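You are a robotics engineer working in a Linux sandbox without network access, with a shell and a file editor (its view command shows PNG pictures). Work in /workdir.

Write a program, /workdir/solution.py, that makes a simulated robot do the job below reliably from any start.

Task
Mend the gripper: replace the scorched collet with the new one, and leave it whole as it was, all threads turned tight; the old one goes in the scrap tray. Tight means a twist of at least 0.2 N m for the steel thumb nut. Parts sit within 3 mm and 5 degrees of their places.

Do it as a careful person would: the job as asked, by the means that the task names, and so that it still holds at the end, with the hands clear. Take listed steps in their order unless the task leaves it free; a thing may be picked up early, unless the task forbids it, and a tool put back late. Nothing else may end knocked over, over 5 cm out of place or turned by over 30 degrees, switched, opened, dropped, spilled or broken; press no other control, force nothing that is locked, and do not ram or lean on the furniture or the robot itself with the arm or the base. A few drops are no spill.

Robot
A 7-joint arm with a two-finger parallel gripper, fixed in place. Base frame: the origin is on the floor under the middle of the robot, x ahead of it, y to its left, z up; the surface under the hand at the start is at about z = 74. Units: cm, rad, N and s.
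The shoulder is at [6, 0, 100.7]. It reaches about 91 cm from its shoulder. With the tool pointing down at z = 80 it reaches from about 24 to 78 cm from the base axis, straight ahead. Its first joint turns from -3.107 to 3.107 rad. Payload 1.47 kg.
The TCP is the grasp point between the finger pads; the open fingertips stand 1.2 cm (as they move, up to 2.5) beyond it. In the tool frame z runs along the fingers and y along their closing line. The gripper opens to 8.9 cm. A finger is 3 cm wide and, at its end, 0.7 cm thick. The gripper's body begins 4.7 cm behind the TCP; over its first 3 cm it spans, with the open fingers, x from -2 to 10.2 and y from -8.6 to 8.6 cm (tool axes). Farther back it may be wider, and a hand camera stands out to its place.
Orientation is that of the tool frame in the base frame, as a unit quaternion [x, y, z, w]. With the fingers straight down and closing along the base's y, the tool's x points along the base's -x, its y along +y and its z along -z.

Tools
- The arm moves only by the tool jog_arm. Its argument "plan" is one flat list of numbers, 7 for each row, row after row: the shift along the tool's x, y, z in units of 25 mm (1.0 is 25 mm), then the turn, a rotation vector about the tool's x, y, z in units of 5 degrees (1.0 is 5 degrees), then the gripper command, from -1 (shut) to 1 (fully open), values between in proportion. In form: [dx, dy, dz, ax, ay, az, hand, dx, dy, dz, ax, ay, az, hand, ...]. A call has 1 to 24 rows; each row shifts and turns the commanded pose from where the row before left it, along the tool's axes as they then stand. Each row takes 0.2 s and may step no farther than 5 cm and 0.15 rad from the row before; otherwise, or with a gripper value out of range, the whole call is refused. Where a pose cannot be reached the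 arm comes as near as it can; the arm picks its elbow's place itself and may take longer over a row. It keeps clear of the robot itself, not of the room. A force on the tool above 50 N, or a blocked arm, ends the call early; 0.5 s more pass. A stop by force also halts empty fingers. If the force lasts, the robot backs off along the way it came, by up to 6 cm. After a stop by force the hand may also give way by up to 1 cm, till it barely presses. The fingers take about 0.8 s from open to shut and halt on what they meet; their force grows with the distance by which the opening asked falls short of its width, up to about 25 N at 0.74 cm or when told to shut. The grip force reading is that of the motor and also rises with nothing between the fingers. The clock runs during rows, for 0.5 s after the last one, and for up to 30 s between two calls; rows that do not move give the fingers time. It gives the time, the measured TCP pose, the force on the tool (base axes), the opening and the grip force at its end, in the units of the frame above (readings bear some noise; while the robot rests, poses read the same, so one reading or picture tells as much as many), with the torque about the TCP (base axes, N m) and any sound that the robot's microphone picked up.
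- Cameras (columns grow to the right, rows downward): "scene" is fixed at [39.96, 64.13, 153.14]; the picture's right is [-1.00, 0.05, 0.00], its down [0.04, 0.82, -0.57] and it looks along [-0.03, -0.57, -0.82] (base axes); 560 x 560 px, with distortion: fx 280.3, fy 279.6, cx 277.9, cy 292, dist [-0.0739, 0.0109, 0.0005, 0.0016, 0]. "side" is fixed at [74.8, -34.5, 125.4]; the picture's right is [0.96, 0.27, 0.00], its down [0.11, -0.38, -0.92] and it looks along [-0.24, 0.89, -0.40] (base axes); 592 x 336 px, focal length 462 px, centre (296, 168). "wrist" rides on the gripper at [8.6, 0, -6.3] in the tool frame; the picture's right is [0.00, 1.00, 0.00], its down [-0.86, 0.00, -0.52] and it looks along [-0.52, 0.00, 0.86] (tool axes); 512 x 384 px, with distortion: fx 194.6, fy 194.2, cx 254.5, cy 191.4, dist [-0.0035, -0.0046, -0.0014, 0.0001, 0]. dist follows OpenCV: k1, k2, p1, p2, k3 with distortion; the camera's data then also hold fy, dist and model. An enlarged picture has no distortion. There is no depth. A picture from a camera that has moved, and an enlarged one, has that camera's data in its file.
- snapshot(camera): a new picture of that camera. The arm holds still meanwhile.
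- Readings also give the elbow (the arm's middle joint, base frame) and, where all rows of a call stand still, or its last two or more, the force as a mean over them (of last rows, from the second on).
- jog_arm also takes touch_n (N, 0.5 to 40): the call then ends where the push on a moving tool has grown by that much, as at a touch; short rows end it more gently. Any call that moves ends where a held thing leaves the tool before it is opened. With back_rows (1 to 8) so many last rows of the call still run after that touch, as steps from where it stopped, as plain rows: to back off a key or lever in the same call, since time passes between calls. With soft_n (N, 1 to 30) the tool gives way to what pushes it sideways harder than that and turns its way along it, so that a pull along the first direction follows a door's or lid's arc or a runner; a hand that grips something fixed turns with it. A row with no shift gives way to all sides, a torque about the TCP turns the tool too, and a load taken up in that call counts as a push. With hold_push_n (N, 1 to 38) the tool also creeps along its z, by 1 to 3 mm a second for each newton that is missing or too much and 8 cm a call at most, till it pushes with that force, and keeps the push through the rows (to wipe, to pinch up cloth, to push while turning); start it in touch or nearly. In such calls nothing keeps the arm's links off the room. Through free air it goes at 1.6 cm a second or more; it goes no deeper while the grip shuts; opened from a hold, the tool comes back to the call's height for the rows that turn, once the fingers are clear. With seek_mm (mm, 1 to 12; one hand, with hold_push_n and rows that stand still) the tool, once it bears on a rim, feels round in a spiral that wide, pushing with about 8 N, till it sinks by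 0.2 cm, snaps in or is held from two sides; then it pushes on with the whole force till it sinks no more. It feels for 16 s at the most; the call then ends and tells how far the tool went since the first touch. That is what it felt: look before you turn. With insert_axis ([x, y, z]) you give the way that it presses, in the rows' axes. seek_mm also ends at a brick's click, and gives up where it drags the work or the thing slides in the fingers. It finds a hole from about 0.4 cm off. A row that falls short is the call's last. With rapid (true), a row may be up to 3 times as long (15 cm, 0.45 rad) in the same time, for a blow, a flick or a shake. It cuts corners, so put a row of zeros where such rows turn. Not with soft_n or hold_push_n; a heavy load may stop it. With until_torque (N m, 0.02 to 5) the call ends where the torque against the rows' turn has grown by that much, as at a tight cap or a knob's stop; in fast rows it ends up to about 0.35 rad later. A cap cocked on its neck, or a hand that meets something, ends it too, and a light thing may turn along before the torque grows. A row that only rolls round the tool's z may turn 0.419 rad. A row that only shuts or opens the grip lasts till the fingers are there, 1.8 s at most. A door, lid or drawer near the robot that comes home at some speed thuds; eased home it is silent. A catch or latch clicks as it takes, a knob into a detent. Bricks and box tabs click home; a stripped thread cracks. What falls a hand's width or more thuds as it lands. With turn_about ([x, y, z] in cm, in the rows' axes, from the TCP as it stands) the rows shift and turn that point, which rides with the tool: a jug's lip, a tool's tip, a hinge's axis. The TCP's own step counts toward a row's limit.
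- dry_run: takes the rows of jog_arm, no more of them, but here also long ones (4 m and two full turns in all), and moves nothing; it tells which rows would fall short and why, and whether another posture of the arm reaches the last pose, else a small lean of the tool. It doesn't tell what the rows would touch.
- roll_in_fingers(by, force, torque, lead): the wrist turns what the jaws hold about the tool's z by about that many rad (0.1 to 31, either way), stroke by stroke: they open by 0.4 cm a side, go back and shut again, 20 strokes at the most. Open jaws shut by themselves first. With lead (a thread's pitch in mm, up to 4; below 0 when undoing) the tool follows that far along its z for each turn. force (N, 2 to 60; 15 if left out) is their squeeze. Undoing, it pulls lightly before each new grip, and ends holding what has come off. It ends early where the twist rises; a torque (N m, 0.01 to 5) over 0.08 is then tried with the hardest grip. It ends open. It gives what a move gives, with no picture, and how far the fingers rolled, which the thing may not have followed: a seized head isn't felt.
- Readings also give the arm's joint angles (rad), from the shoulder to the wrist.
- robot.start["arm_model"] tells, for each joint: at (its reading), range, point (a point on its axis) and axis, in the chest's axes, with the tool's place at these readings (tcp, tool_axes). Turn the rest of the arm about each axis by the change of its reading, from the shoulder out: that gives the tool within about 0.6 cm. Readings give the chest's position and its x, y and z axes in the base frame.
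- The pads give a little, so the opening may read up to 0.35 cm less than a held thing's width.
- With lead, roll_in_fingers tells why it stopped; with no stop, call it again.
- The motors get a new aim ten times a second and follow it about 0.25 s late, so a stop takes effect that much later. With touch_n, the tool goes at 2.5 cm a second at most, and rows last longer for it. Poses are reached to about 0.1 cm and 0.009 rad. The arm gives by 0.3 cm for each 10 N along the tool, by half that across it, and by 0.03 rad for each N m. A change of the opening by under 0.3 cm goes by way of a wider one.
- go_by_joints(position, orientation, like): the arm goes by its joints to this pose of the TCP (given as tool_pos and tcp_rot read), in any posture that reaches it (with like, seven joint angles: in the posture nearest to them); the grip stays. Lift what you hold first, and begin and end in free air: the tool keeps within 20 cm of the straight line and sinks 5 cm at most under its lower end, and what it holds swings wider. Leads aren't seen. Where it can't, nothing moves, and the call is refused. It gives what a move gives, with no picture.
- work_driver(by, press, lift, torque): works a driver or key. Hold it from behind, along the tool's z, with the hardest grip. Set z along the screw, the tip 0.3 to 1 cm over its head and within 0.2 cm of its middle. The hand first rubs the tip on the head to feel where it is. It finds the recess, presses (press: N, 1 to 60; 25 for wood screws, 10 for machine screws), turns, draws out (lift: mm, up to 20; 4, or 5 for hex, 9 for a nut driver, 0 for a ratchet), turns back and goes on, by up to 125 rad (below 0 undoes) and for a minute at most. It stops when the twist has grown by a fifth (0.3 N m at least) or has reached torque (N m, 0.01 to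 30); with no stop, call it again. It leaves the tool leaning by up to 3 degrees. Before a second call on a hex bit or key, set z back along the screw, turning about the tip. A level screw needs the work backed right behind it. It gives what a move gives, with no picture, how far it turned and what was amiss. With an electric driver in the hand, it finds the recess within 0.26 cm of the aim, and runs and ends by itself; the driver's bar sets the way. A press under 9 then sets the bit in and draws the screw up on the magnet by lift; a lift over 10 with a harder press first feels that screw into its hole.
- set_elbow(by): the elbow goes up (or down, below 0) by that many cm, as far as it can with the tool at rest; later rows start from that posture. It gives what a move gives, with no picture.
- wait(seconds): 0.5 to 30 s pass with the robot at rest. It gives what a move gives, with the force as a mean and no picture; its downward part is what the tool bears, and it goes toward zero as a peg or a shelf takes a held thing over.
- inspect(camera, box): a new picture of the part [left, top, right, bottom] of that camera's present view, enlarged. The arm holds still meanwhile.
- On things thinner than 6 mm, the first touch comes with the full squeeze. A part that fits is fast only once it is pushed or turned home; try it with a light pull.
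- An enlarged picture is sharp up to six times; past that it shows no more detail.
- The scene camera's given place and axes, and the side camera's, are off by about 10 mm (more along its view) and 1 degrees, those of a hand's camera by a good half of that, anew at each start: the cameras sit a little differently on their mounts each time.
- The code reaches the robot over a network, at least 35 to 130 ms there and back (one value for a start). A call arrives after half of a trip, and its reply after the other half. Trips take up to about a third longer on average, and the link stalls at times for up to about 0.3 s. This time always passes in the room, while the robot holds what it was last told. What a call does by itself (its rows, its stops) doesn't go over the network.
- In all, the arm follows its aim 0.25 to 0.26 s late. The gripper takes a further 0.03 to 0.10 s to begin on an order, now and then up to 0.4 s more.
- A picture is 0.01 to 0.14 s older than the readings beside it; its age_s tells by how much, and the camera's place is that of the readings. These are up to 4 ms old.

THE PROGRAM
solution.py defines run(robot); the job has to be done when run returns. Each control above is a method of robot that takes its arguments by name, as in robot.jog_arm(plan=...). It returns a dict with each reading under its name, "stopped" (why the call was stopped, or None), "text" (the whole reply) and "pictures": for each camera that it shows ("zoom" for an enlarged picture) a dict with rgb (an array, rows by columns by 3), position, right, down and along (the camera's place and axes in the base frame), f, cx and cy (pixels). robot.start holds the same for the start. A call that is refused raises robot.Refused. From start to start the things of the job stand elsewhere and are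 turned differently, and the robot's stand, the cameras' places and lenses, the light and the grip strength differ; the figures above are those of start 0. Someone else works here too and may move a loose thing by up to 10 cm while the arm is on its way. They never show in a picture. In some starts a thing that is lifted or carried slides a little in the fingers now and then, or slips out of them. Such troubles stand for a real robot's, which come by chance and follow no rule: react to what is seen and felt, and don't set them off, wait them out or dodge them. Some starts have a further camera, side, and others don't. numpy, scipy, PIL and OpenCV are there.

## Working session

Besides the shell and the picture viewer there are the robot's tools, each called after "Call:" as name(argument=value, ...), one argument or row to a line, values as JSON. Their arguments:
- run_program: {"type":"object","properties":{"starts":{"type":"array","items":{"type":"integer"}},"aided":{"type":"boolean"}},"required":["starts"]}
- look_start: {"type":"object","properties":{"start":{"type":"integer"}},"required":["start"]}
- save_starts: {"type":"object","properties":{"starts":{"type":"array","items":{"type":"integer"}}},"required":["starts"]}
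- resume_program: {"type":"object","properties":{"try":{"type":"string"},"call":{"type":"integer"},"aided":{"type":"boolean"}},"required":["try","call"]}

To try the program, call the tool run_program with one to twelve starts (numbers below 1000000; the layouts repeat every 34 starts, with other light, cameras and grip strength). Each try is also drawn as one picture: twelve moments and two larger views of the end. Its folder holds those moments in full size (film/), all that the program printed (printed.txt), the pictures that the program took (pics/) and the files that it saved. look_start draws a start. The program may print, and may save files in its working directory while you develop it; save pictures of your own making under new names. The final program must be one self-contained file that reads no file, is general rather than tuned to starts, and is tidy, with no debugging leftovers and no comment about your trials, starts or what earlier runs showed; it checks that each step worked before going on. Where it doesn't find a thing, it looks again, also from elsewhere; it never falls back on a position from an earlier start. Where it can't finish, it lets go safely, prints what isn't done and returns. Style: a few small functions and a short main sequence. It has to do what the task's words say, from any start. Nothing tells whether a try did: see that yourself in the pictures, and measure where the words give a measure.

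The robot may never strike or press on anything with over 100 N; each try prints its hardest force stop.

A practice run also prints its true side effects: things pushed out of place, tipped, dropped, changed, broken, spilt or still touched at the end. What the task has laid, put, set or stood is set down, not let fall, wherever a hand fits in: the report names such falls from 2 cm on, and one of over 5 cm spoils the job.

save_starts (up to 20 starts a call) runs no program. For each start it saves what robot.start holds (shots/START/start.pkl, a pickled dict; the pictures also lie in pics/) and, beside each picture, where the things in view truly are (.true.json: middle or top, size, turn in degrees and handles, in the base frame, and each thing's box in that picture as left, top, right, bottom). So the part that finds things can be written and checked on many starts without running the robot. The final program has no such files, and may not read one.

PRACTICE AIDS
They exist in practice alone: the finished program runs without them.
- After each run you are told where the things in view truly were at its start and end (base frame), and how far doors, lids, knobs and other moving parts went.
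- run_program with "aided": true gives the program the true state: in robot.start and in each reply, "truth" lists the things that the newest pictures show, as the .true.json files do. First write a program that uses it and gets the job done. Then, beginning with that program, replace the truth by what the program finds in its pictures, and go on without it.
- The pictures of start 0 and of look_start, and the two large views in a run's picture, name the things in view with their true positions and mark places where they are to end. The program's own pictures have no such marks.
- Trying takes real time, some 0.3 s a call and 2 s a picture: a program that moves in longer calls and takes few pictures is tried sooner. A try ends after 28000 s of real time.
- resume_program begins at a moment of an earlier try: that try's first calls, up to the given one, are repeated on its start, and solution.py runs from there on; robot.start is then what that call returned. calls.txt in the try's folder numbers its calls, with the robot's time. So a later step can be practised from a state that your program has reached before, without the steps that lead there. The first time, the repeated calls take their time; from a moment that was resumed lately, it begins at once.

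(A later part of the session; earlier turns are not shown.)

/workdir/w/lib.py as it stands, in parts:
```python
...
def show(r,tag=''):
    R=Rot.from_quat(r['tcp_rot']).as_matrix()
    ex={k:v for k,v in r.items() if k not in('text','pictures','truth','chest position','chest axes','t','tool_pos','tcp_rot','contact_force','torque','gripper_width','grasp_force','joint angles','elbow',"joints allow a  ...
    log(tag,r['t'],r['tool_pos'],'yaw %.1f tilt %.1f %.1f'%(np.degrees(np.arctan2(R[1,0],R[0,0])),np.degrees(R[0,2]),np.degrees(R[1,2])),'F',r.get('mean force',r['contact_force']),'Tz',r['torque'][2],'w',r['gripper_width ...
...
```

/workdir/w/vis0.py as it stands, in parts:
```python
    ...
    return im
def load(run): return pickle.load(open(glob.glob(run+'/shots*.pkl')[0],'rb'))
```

View /workdir/w/m.png

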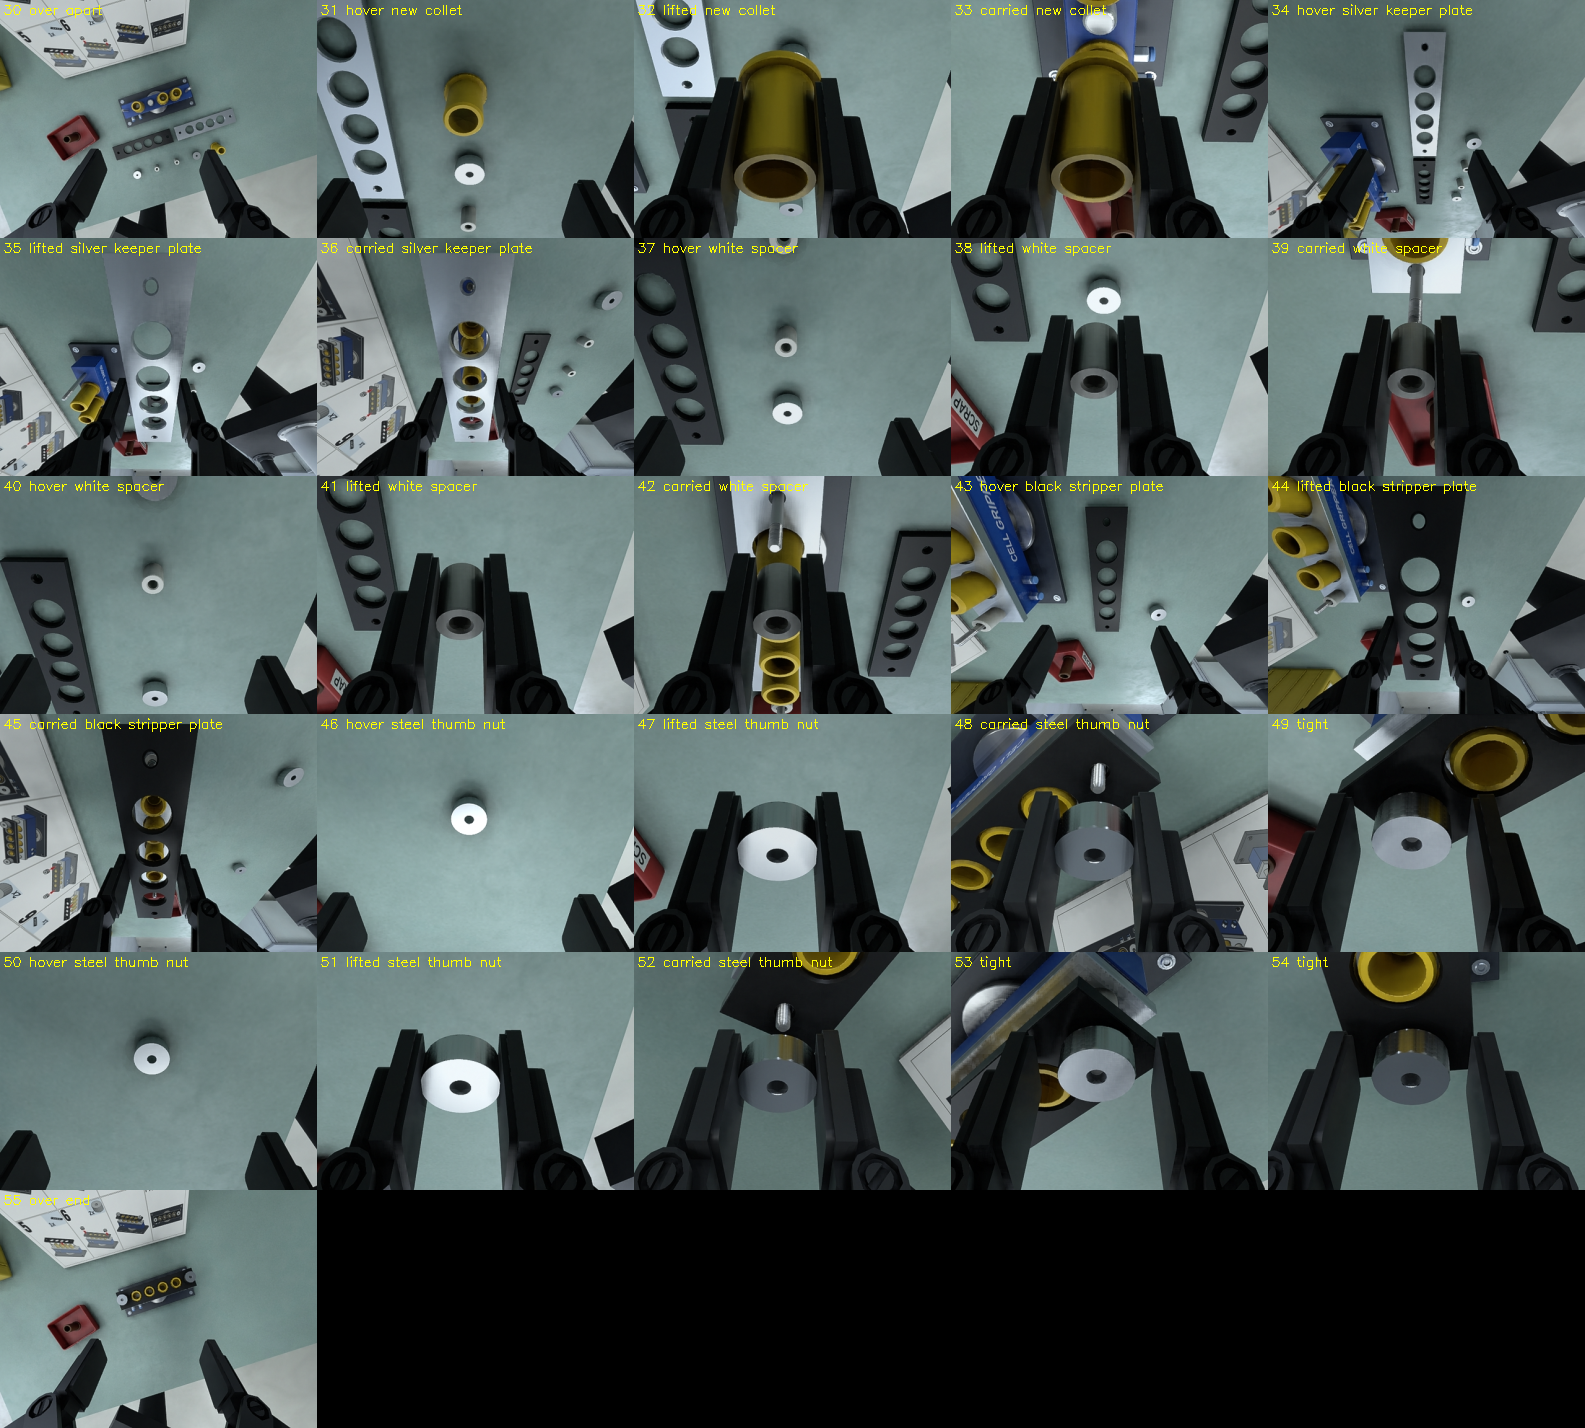

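```bash
cd /workdir; cat > w/vis1.py <<'EOF'
import numpy as np, cv2, pickle, glob
from scipy.spatial.transform import Rotation as Rot
np.set_printoptions(suppress=True,precision=3,linewidth=170)
def pose(p,R=np.eye(3)):
    T=np.eye(4); T[:3,:3]=R; T[:3,3]=p; return T
def delta(v): return pose(v[:3],cv2.Rodrigues(np.array(v[3:6],float))[0])
def apply(T,P): return P@T[:3,:3].T+T[:3,3]
inv=np.linalg.inv
class View:
    def __init__(s,pic):
        s.rgb=pic['rgb']; s.f=pic['f']; s.c=np.array([pic['cx'],pic['cy']])
        s.T=pose(pic['position'],Rot.from_matrix(np.array([pic['right'],pic['down'],pic['along']]).T).as_matrix())
        s.img=cv2.GaussianBlur(s.rgb.astype(np.float32),(0,0),0.8)
    def px(s,Pc): return s.f*Pc[...,:2]/np.maximum(Pc[...,2:],.1)+s.c
    def sample(s,uv):
        uv=uv.astype(np.float32)
        return cv2.remap(s.img,uv[...,0],uv[...,1],cv2.INTER_CUBIC,borderMode=cv2.BORDER_REPLICATE)
    def edges(s,E,reach):
        a=s.px(E[:,0]); t=s.px(E[:,1])-a; t/=np.linalg.norm(t,axis=1,keepdims=True)+1e-12; n=t[:,::-1]*[1,-1]
        k=np.arange(-reach-1.5,reach+1.6,.5)
        prof=s.sample(a[:,None]+k[:,None]*n[:,None])
        g=np.linalg.norm(prof[:,2:]-prof[:,:-2],axis=2); k=k[1:-1]
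        peak=(g[:,1:-1]>=g[:,2:])&(g[:,1:-1]>g[:,:-2])
        i=np.argmax(peak*np.sqrt(g[:,1:-1])*np.exp(-.5*(k[1:-1]/reach)**2),1)+1; r=np.arange(len(a))
        l,m,h=g[r,i-1],g[r,i],g[r,i+1]
        d=k[i]+.25*(l-h)/np.minimum(l-2*m+h,-1e-6)
        inside=(a>3).all(1)&(a<np.array(s.rgb.shape[1::-1])-4).all(1)
        w=np.clip(m/12,0,1)*peak[r,i-1]*inside
        return a+np.where(w>0,d,0)[:,None]*n,n,w
def ring(x,r,z,n=36):
    a=np.arange(n)*2*np.pi/n
    f=lambda a:np.c_[x+r*np.cos(a),r*np.sin(a),np.full(n,z)]
    return np.stack([f(a),f(a+.01)],1)
def seg(a,b,n=20):
    a,b=np.array(a,float),np.array(b,float); k=((np.arange(n)+.5)/n)[:,None]
    return np.stack([a+(b-a)*k,a+(b-a)*(k+.002)],1)
def rect(l,w,z):
    c=[(l/2,w/2,z),(-l/2,w/2,z),(-l/2,-w/2,z),(l/2,-w/2,z)]
    return np.vstack([seg(c[i],c[(i+1)%4],12 if i%2 else 40) for i in range(4)])
def fit(views,model,x0,prior,reaches=(8,4,2,2),start=None):
    x=np.array(x0 if start is None else start,float); prior=np.array(prior,float)
    for reach in reaches:
        M=[v.edges(E,reach) for v,E in zip(views,model(x))]
        q,n,w=(np.concatenate(c) for c in zip(*M))
        res=lambda x:((np.concatenate([v.px(E[:,0]) for v,E in zip(views,model(x))])-q)*n).sum(1)
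        r=res(x); J=np.stack([(res(x+d)-r)*1e3 for d in np.diag(prior*1e-3)],1)
        dx=np.zeros(len(x))
        for _ in range(8):
            e=r+J@dx; W=w/(1+(e/(reach/4))**2)
            dx=np.linalg.solve(J.T@(J*W[:,None])+np.eye(len(x)),-J.T@(W*r)-(x-x0)/prior)
        x=x+dx*prior
    return x,res(x),w
def draw(v,E,sc=2):
    im=cv2.resize(np.ascontiguousarray(v.rgb[...,::-1]),None,fx=sc,fy=sc,interpolation=cv2.INTER_CUBIC)
    for p in (v.px(E[:,0])+.5)*sc-.5:
        if np.abs(p).max()<5000: cv2.circle(im,(int(p[0]*16),int(p[1]*16)),12,(0,0,255),-1,cv2.LINE_AA,4)
    return im
def load(run): return pickle.load(open(glob.glob(run+'/shots*.pkl')[0],'rb'))
EOF
cat > w/t2.py <<'EOF'
from vis1 import *
import time
for k in (1,2,3,4,6,7):
    S=load(f'runs/010_start{k}'); t=[t for t in S[0]['truth'] if t['name']=='black stripper plate'][0]
    c=np.array([*t['centre'][:2],83.8]); yaw=np.radians(t['yaw'])
    S=S[1:13]; V=[View(s['pic']) for s in S]
    Ms=[inv(pose(s['p'],s['R']))@v.T for s,v in zip(S,V)]
    M=pose(np.mean([m[:3,3] for m in Ms],0),Rot.from_matrix([m[:3,:3] for m in Ms]).mean().as_matrix())
    print('start',k,'mount',M[:3,3],'sd',np.std([m[:3,3] for m in Ms],0))
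    def geo(d):
        return np.vstack([ring(x*d[0],r,d[7]) for x in(-1.5,-.5,.5,1.5) for r in d[1:3]]+[ring(x*d[3],r,d[6]) for x in(-1,1) for r in d[4:6]]+[rect(20.5,4.8,0)])
    d0=[3.6,.93,1.3,8.8,1.35,.35,1.5,0]
    for name,Ts in(('cam',[v.T for v in V]),('tool',[pose(s['p'],s['R'])@M for s in S]),('cmd',[pose(s['cp'],s['cR'])@M for s in S])):
        def model(x):
            F=pose(c+x[6:9],Rot.from_euler('z',yaw+x[9]).as_matrix()); G=apply(F,geo(x[10:18]))
            if len(x)>18: return [apply(inv(T@inv(M)@delta(x[18+6*i:24+6*i])@M@delta(x[:6])),G) for i,T in enumerate(Ts)]
            return [apply(inv(T@delta(x[:6])),G) for T in Ts]
        x0=np.r_[np.zeros(10),d0]
        pr=np.r_[.4,.4,.8,[.01]*3,[.2]*3,.01,[1e-4]*8]
        t0=time.time()
        x,r,w=fit(V,model,x0,pr,(24,16,12,8,4))
        pr[10:]=[1e-4,.1,.1,1e-4,.1,.1,.1,.1]
        x,r,w=fit(V,model,x0,pr,(4,3,2,2),x)
        print(name,x[:3],np.degrees(x[3:6]),x[6:9],np.degrees(x[9]).round(2),x[10:],'med %.3f'%np.median(np.abs(r[w>0])))
        x2,r,w=fit(V,model,np.r_[x0,np.zeros(6*12)],np.r_[pr,np.tile([.05]*3+[.002]*3,12)],(3,2,2),np.r_[x,np.zeros(72)])
        print('    ',x2[:3],np.degrees(x2[3:6]),x2[6:9],np.degrees(x2[9]).round(2),'med %.3f'%np.median(np.abs(r[w>0])),'sd',x2[18:].reshape(-1,6).std(0)*[1,1,1,57,57,57])
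EOF
time python3 w/t2.py
```

```text
start 1 mount [ 8.616 -0.001 -6.347] sd [0.04  0.035 0.02 ]
cam [-0.335 -0.059 -0.789] [ 0.288  0.051 -0.243] [-0.026 -0.048 -0.035] -0.32 [3.6   0.934 1.192 8.8   1.32  0.337 1.543 0.09 ] med 0.165
     [-0.314 -0.077 -0.792] [ 0.236  0.012 -0.34 ] [-0.024 -0.046 -0.033] -0.24 med 0.140 sd [0.006 0.009 0.008 0.02  0.015 0.014]
tool [-0.33  -0.068 -0.733] [ 0.319  0.084 -0.532] [-0.003  0.033 -0.107] -0.02 [3.6   0.934 1.193 8.8   1.32  0.337 1.552 0.099] med 0.223
     [-0.325 -0.097 -0.744] [ 0.231  0.069 -0.529] [-0.001  0.03  -0.089] -0.03 med 0.141 sd [0.011 0.008 0.01  0.029 0.03  0.032]
cmd [-0.209 -0.254 -0.659] [-0.058 -0.239 -0.918] [-0.096  0.043 -0.221] 0.3 [3.6   0.934 1.223 8.8   1.318 0.328 1.538 0.059] med 0.629
     [-0.371 -0.168 -0.659] [ 0.162  0.207 -0.79 ] [-0.091  0.013 -0.231] 0.28 med 0.156 sd [0.035 0.032 0.061 0.06  0.103 0.083]
start 2 mount [ 8.623 -0.004 -6.352] sd [0.044 0.045 0.02 ]
cam [ 0.424 -0.454  0.506] [-0.448 -0.159 -0.219] [-0.08   0.009 -0.067] -0.14 [3.6   0.931 1.193 8.8   1.32  0.337 1.539 0.09 ] med 0.210
     [ 0.436 -0.386  0.486] [-0.276 -0.181 -0.284] [-0.075  0.008 -0.051] -0.08 med 0.145 sd [0.009 0.014 0.012 0.02  0.021 0.02 ]
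tool [ 0.45  -0.388  0.537] [-0.218 -0.177 -0.531] [-0.012  0.039 -0.098] 0.16 [3.6   0.931 1.194 8.8   1.321 0.337 1.549 0.1  ] med 0.231
     [ 0.433 -0.397  0.518] [-0.268 -0.156 -0.371] [-0.008  0.036 -0.076] 0.01 med 0.144 sd [0.012 0.009 0.012 0.031 0.032 0.033]
cmd [ 0.649 -0.7    0.537] [-1.181 -1.02   0.495] [ 0.099 -0.03  -0.077] -1.13 [3.6   0.938 1.206 8.8   1.326 0.319 1.5   0.053] med 0.703
     [ 0.453 -0.374  0.518] [-0.293 -0.35   0.014] [ 0.102 -0.04  -0.046] -0.48 med 0.154 sd [0.062 0.066 0.05  0.092 0.065 0.135]
start 3 mount [ 8.629 -0.002 -6.344] sd [0.052 0.046 0.021]
cam [ 0.199 -0.06   0.288] [-0.493  0.322 -0.026] [-0.04   0.002 -0.067] 0.33 [3.6   0.934 1.194 8.8   1.32  0.338 1.542 0.092] med 0.190
     [ 0.233 -0.046  0.28 ] [-0.465  0.205  0.07 ] [-0.043 -0.004 -0.056] 0.21 med 0.133 sd [0.008 0.01  0.012 0.023 0.026 0.024]
tool [ 0.239 -0.072  0.299] [-0.521  0.094  0.565] [-0.006  0.003 -0.077] -0.32 [3.6   0.933 1.196 8.8   1.32  0.338 1.546 0.097] med 0.230
     [ 0.243 -0.048  0.295] [-0.459  0.148  0.229] [-0.005 -0.001 -0.067] 0.04 med 0.133 sd [0.012 0.011 0.009 0.02  0.027 0.042]
cmd [0.322 0.153 0.216] [ 0.072 -0.169  0.512] [-0.069  0.046 -0.062] -0.21 [3.6   0.935 1.206 8.8   1.324 0.336 1.53  0.063] med 0.488
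     [0.259 0.005 0.16 ] [-0.389  0.113  0.161] [-0.049  0.038 -0.021] 0.21 med 0.142 sd [0.049 0.025 0.052 0.089 0.066 0.104]
start 4 mount [ 8.628  0.003 -6.333] sd [0.029 0.046 0.021]
cam [-0.23   0.026  0.613] [-0.364  0.471  0.134] [-0.08  -0.063 -0.098] 0.42 [3.6   0.932 1.195 8.8   1.321 0.337 1.551 0.102] med 0.230
     [-0.23   0.06   0.599] [-0.282  0.425  0.361] [-0.074 -0.066 -0.078] 0.18 med 0.147 sd [0.009 0.014 0.016 0.026 0.031 0.018]
tool [-0.218  0.053  0.626] [-0.268  0.36   0.492] [-0.055 -0.021 -0.094] 0.03 [3.6   0.932 1.195 8.8   1.32  0.336 1.544 0.095] med 0.248
     [-0.227  0.056  0.611] [-0.278  0.402  0.424] [-0.049 -0.024 -0.085] 0.11 med 0.146 sd [0.006 0.012 0.014 0.031 0.037 0.043]
cmd [-0.296  0.083  0.561] [-0.298  0.68   0.303] [-0.076 -0.061 -0.01 ] -0.06 [3.6   0.933 1.201 8.8   1.322 0.33  1.515 0.059] med 0.518
     [-0.257  0.115  0.557] [-0.212  0.643 -0.11 ] [-0.053 -0.06  -0.03 ] 0.38 med 0.182 sd [0.035 0.038 0.05  0.077 0.083 0.065]
start 6 mount [ 8.623  0.01  -6.341] sd [0.05  0.05  0.025]
cam [0.004 0.233 0.559] [-0.234  0.147 -0.009] [ 0.05  -0.089 -0.057] 0.18 [3.6   0.93  1.196 8.8   1.322 0.333 1.557 0.105] med 0.220
     [0.003 0.237 0.55 ] [-0.234  0.138  0.043] [ 0.056 -0.087 -0.046] 0.13 med 0.157 sd [0.009 0.007 0.016 0.023 0.028 0.017]
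tool [-0.065  0.217  0.588] [-0.246  0.357 -0.065] [ 0.021 -0.023 -0.089] 0.28 [3.6   0.93  1.197 8.8   1.323 0.333 1.555 0.105] med 0.222
     [-0.003  0.228  0.583] [-0.223  0.158  0.025] [ 0.024 -0.023 -0.08 ] 0.15 med 0.160 sd [0.01  0.008 0.009 0.027 0.026 0.027]
cmd [-0.008  0.194  0.634] [-0.324  0.041  0.158] [-0.139  0.052 -0.143] -0.05 [3.6   0.931 1.207 8.8   1.321 0.33  1.545 0.11 ] med 0.540
     [-0.037  0.258  0.606] [-0.181  0.284 -0.539] [-0.107  0.04  -0.067] 0.69 med 0.172 sd [0.043 0.059 0.081 0.084 0.087 0.072]
start 7 mount [ 8.62  -0.009 -6.329] sd [0.044 0.051 0.028]
cam [ 0.096  0.184 -0.324] [-0.116  0.245  0.332] [ 0.029  0.083 -0.066] 0.12 [3.6   0.926 1.204 8.8   1.326 0.33  1.554 0.11 ] med 0.251
     [ 0.093  0.21  -0.325] [-0.047  0.258  0.315] [ 0.028  0.08  -0.065] 0.13 med 0.163 sd [0.011 0.012 0.015 0.02  0.012 0.024]
tool [ 0.071  0.164 -0.296] [-0.141  0.325  0.295] [-0.003  0.023 -0.104] 0.16 [3.6   0.925 1.204 8.8   1.327 0.329 1.559 0.111] med 0.251
     [ 0.098  0.199 -0.301] [-0.053  0.241  0.342] [-0.001  0.018 -0.096] 0.1 med 0.166 sd [0.011 0.011 0.013 0.033 0.025 0.049]
cmd [ 0.141  0.286 -0.367] [-0.09   0.113  0.727] [-0.022 -0.004 -0.037] -0.15 [3.6   0.926 1.224 8.8   1.33  0.311 1.517 0.044] med 0.675
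     [ 0.125  0.289 -0.326] [0.018 0.201 0.313] [-0.002  0.017 -0.09 ] 0.29 med 0.196 sd [0.051 0.038 0.079 0.071 0.062 0.074]
real	1m11.381s
user	1m8.160s
sys	0m20.201s
```

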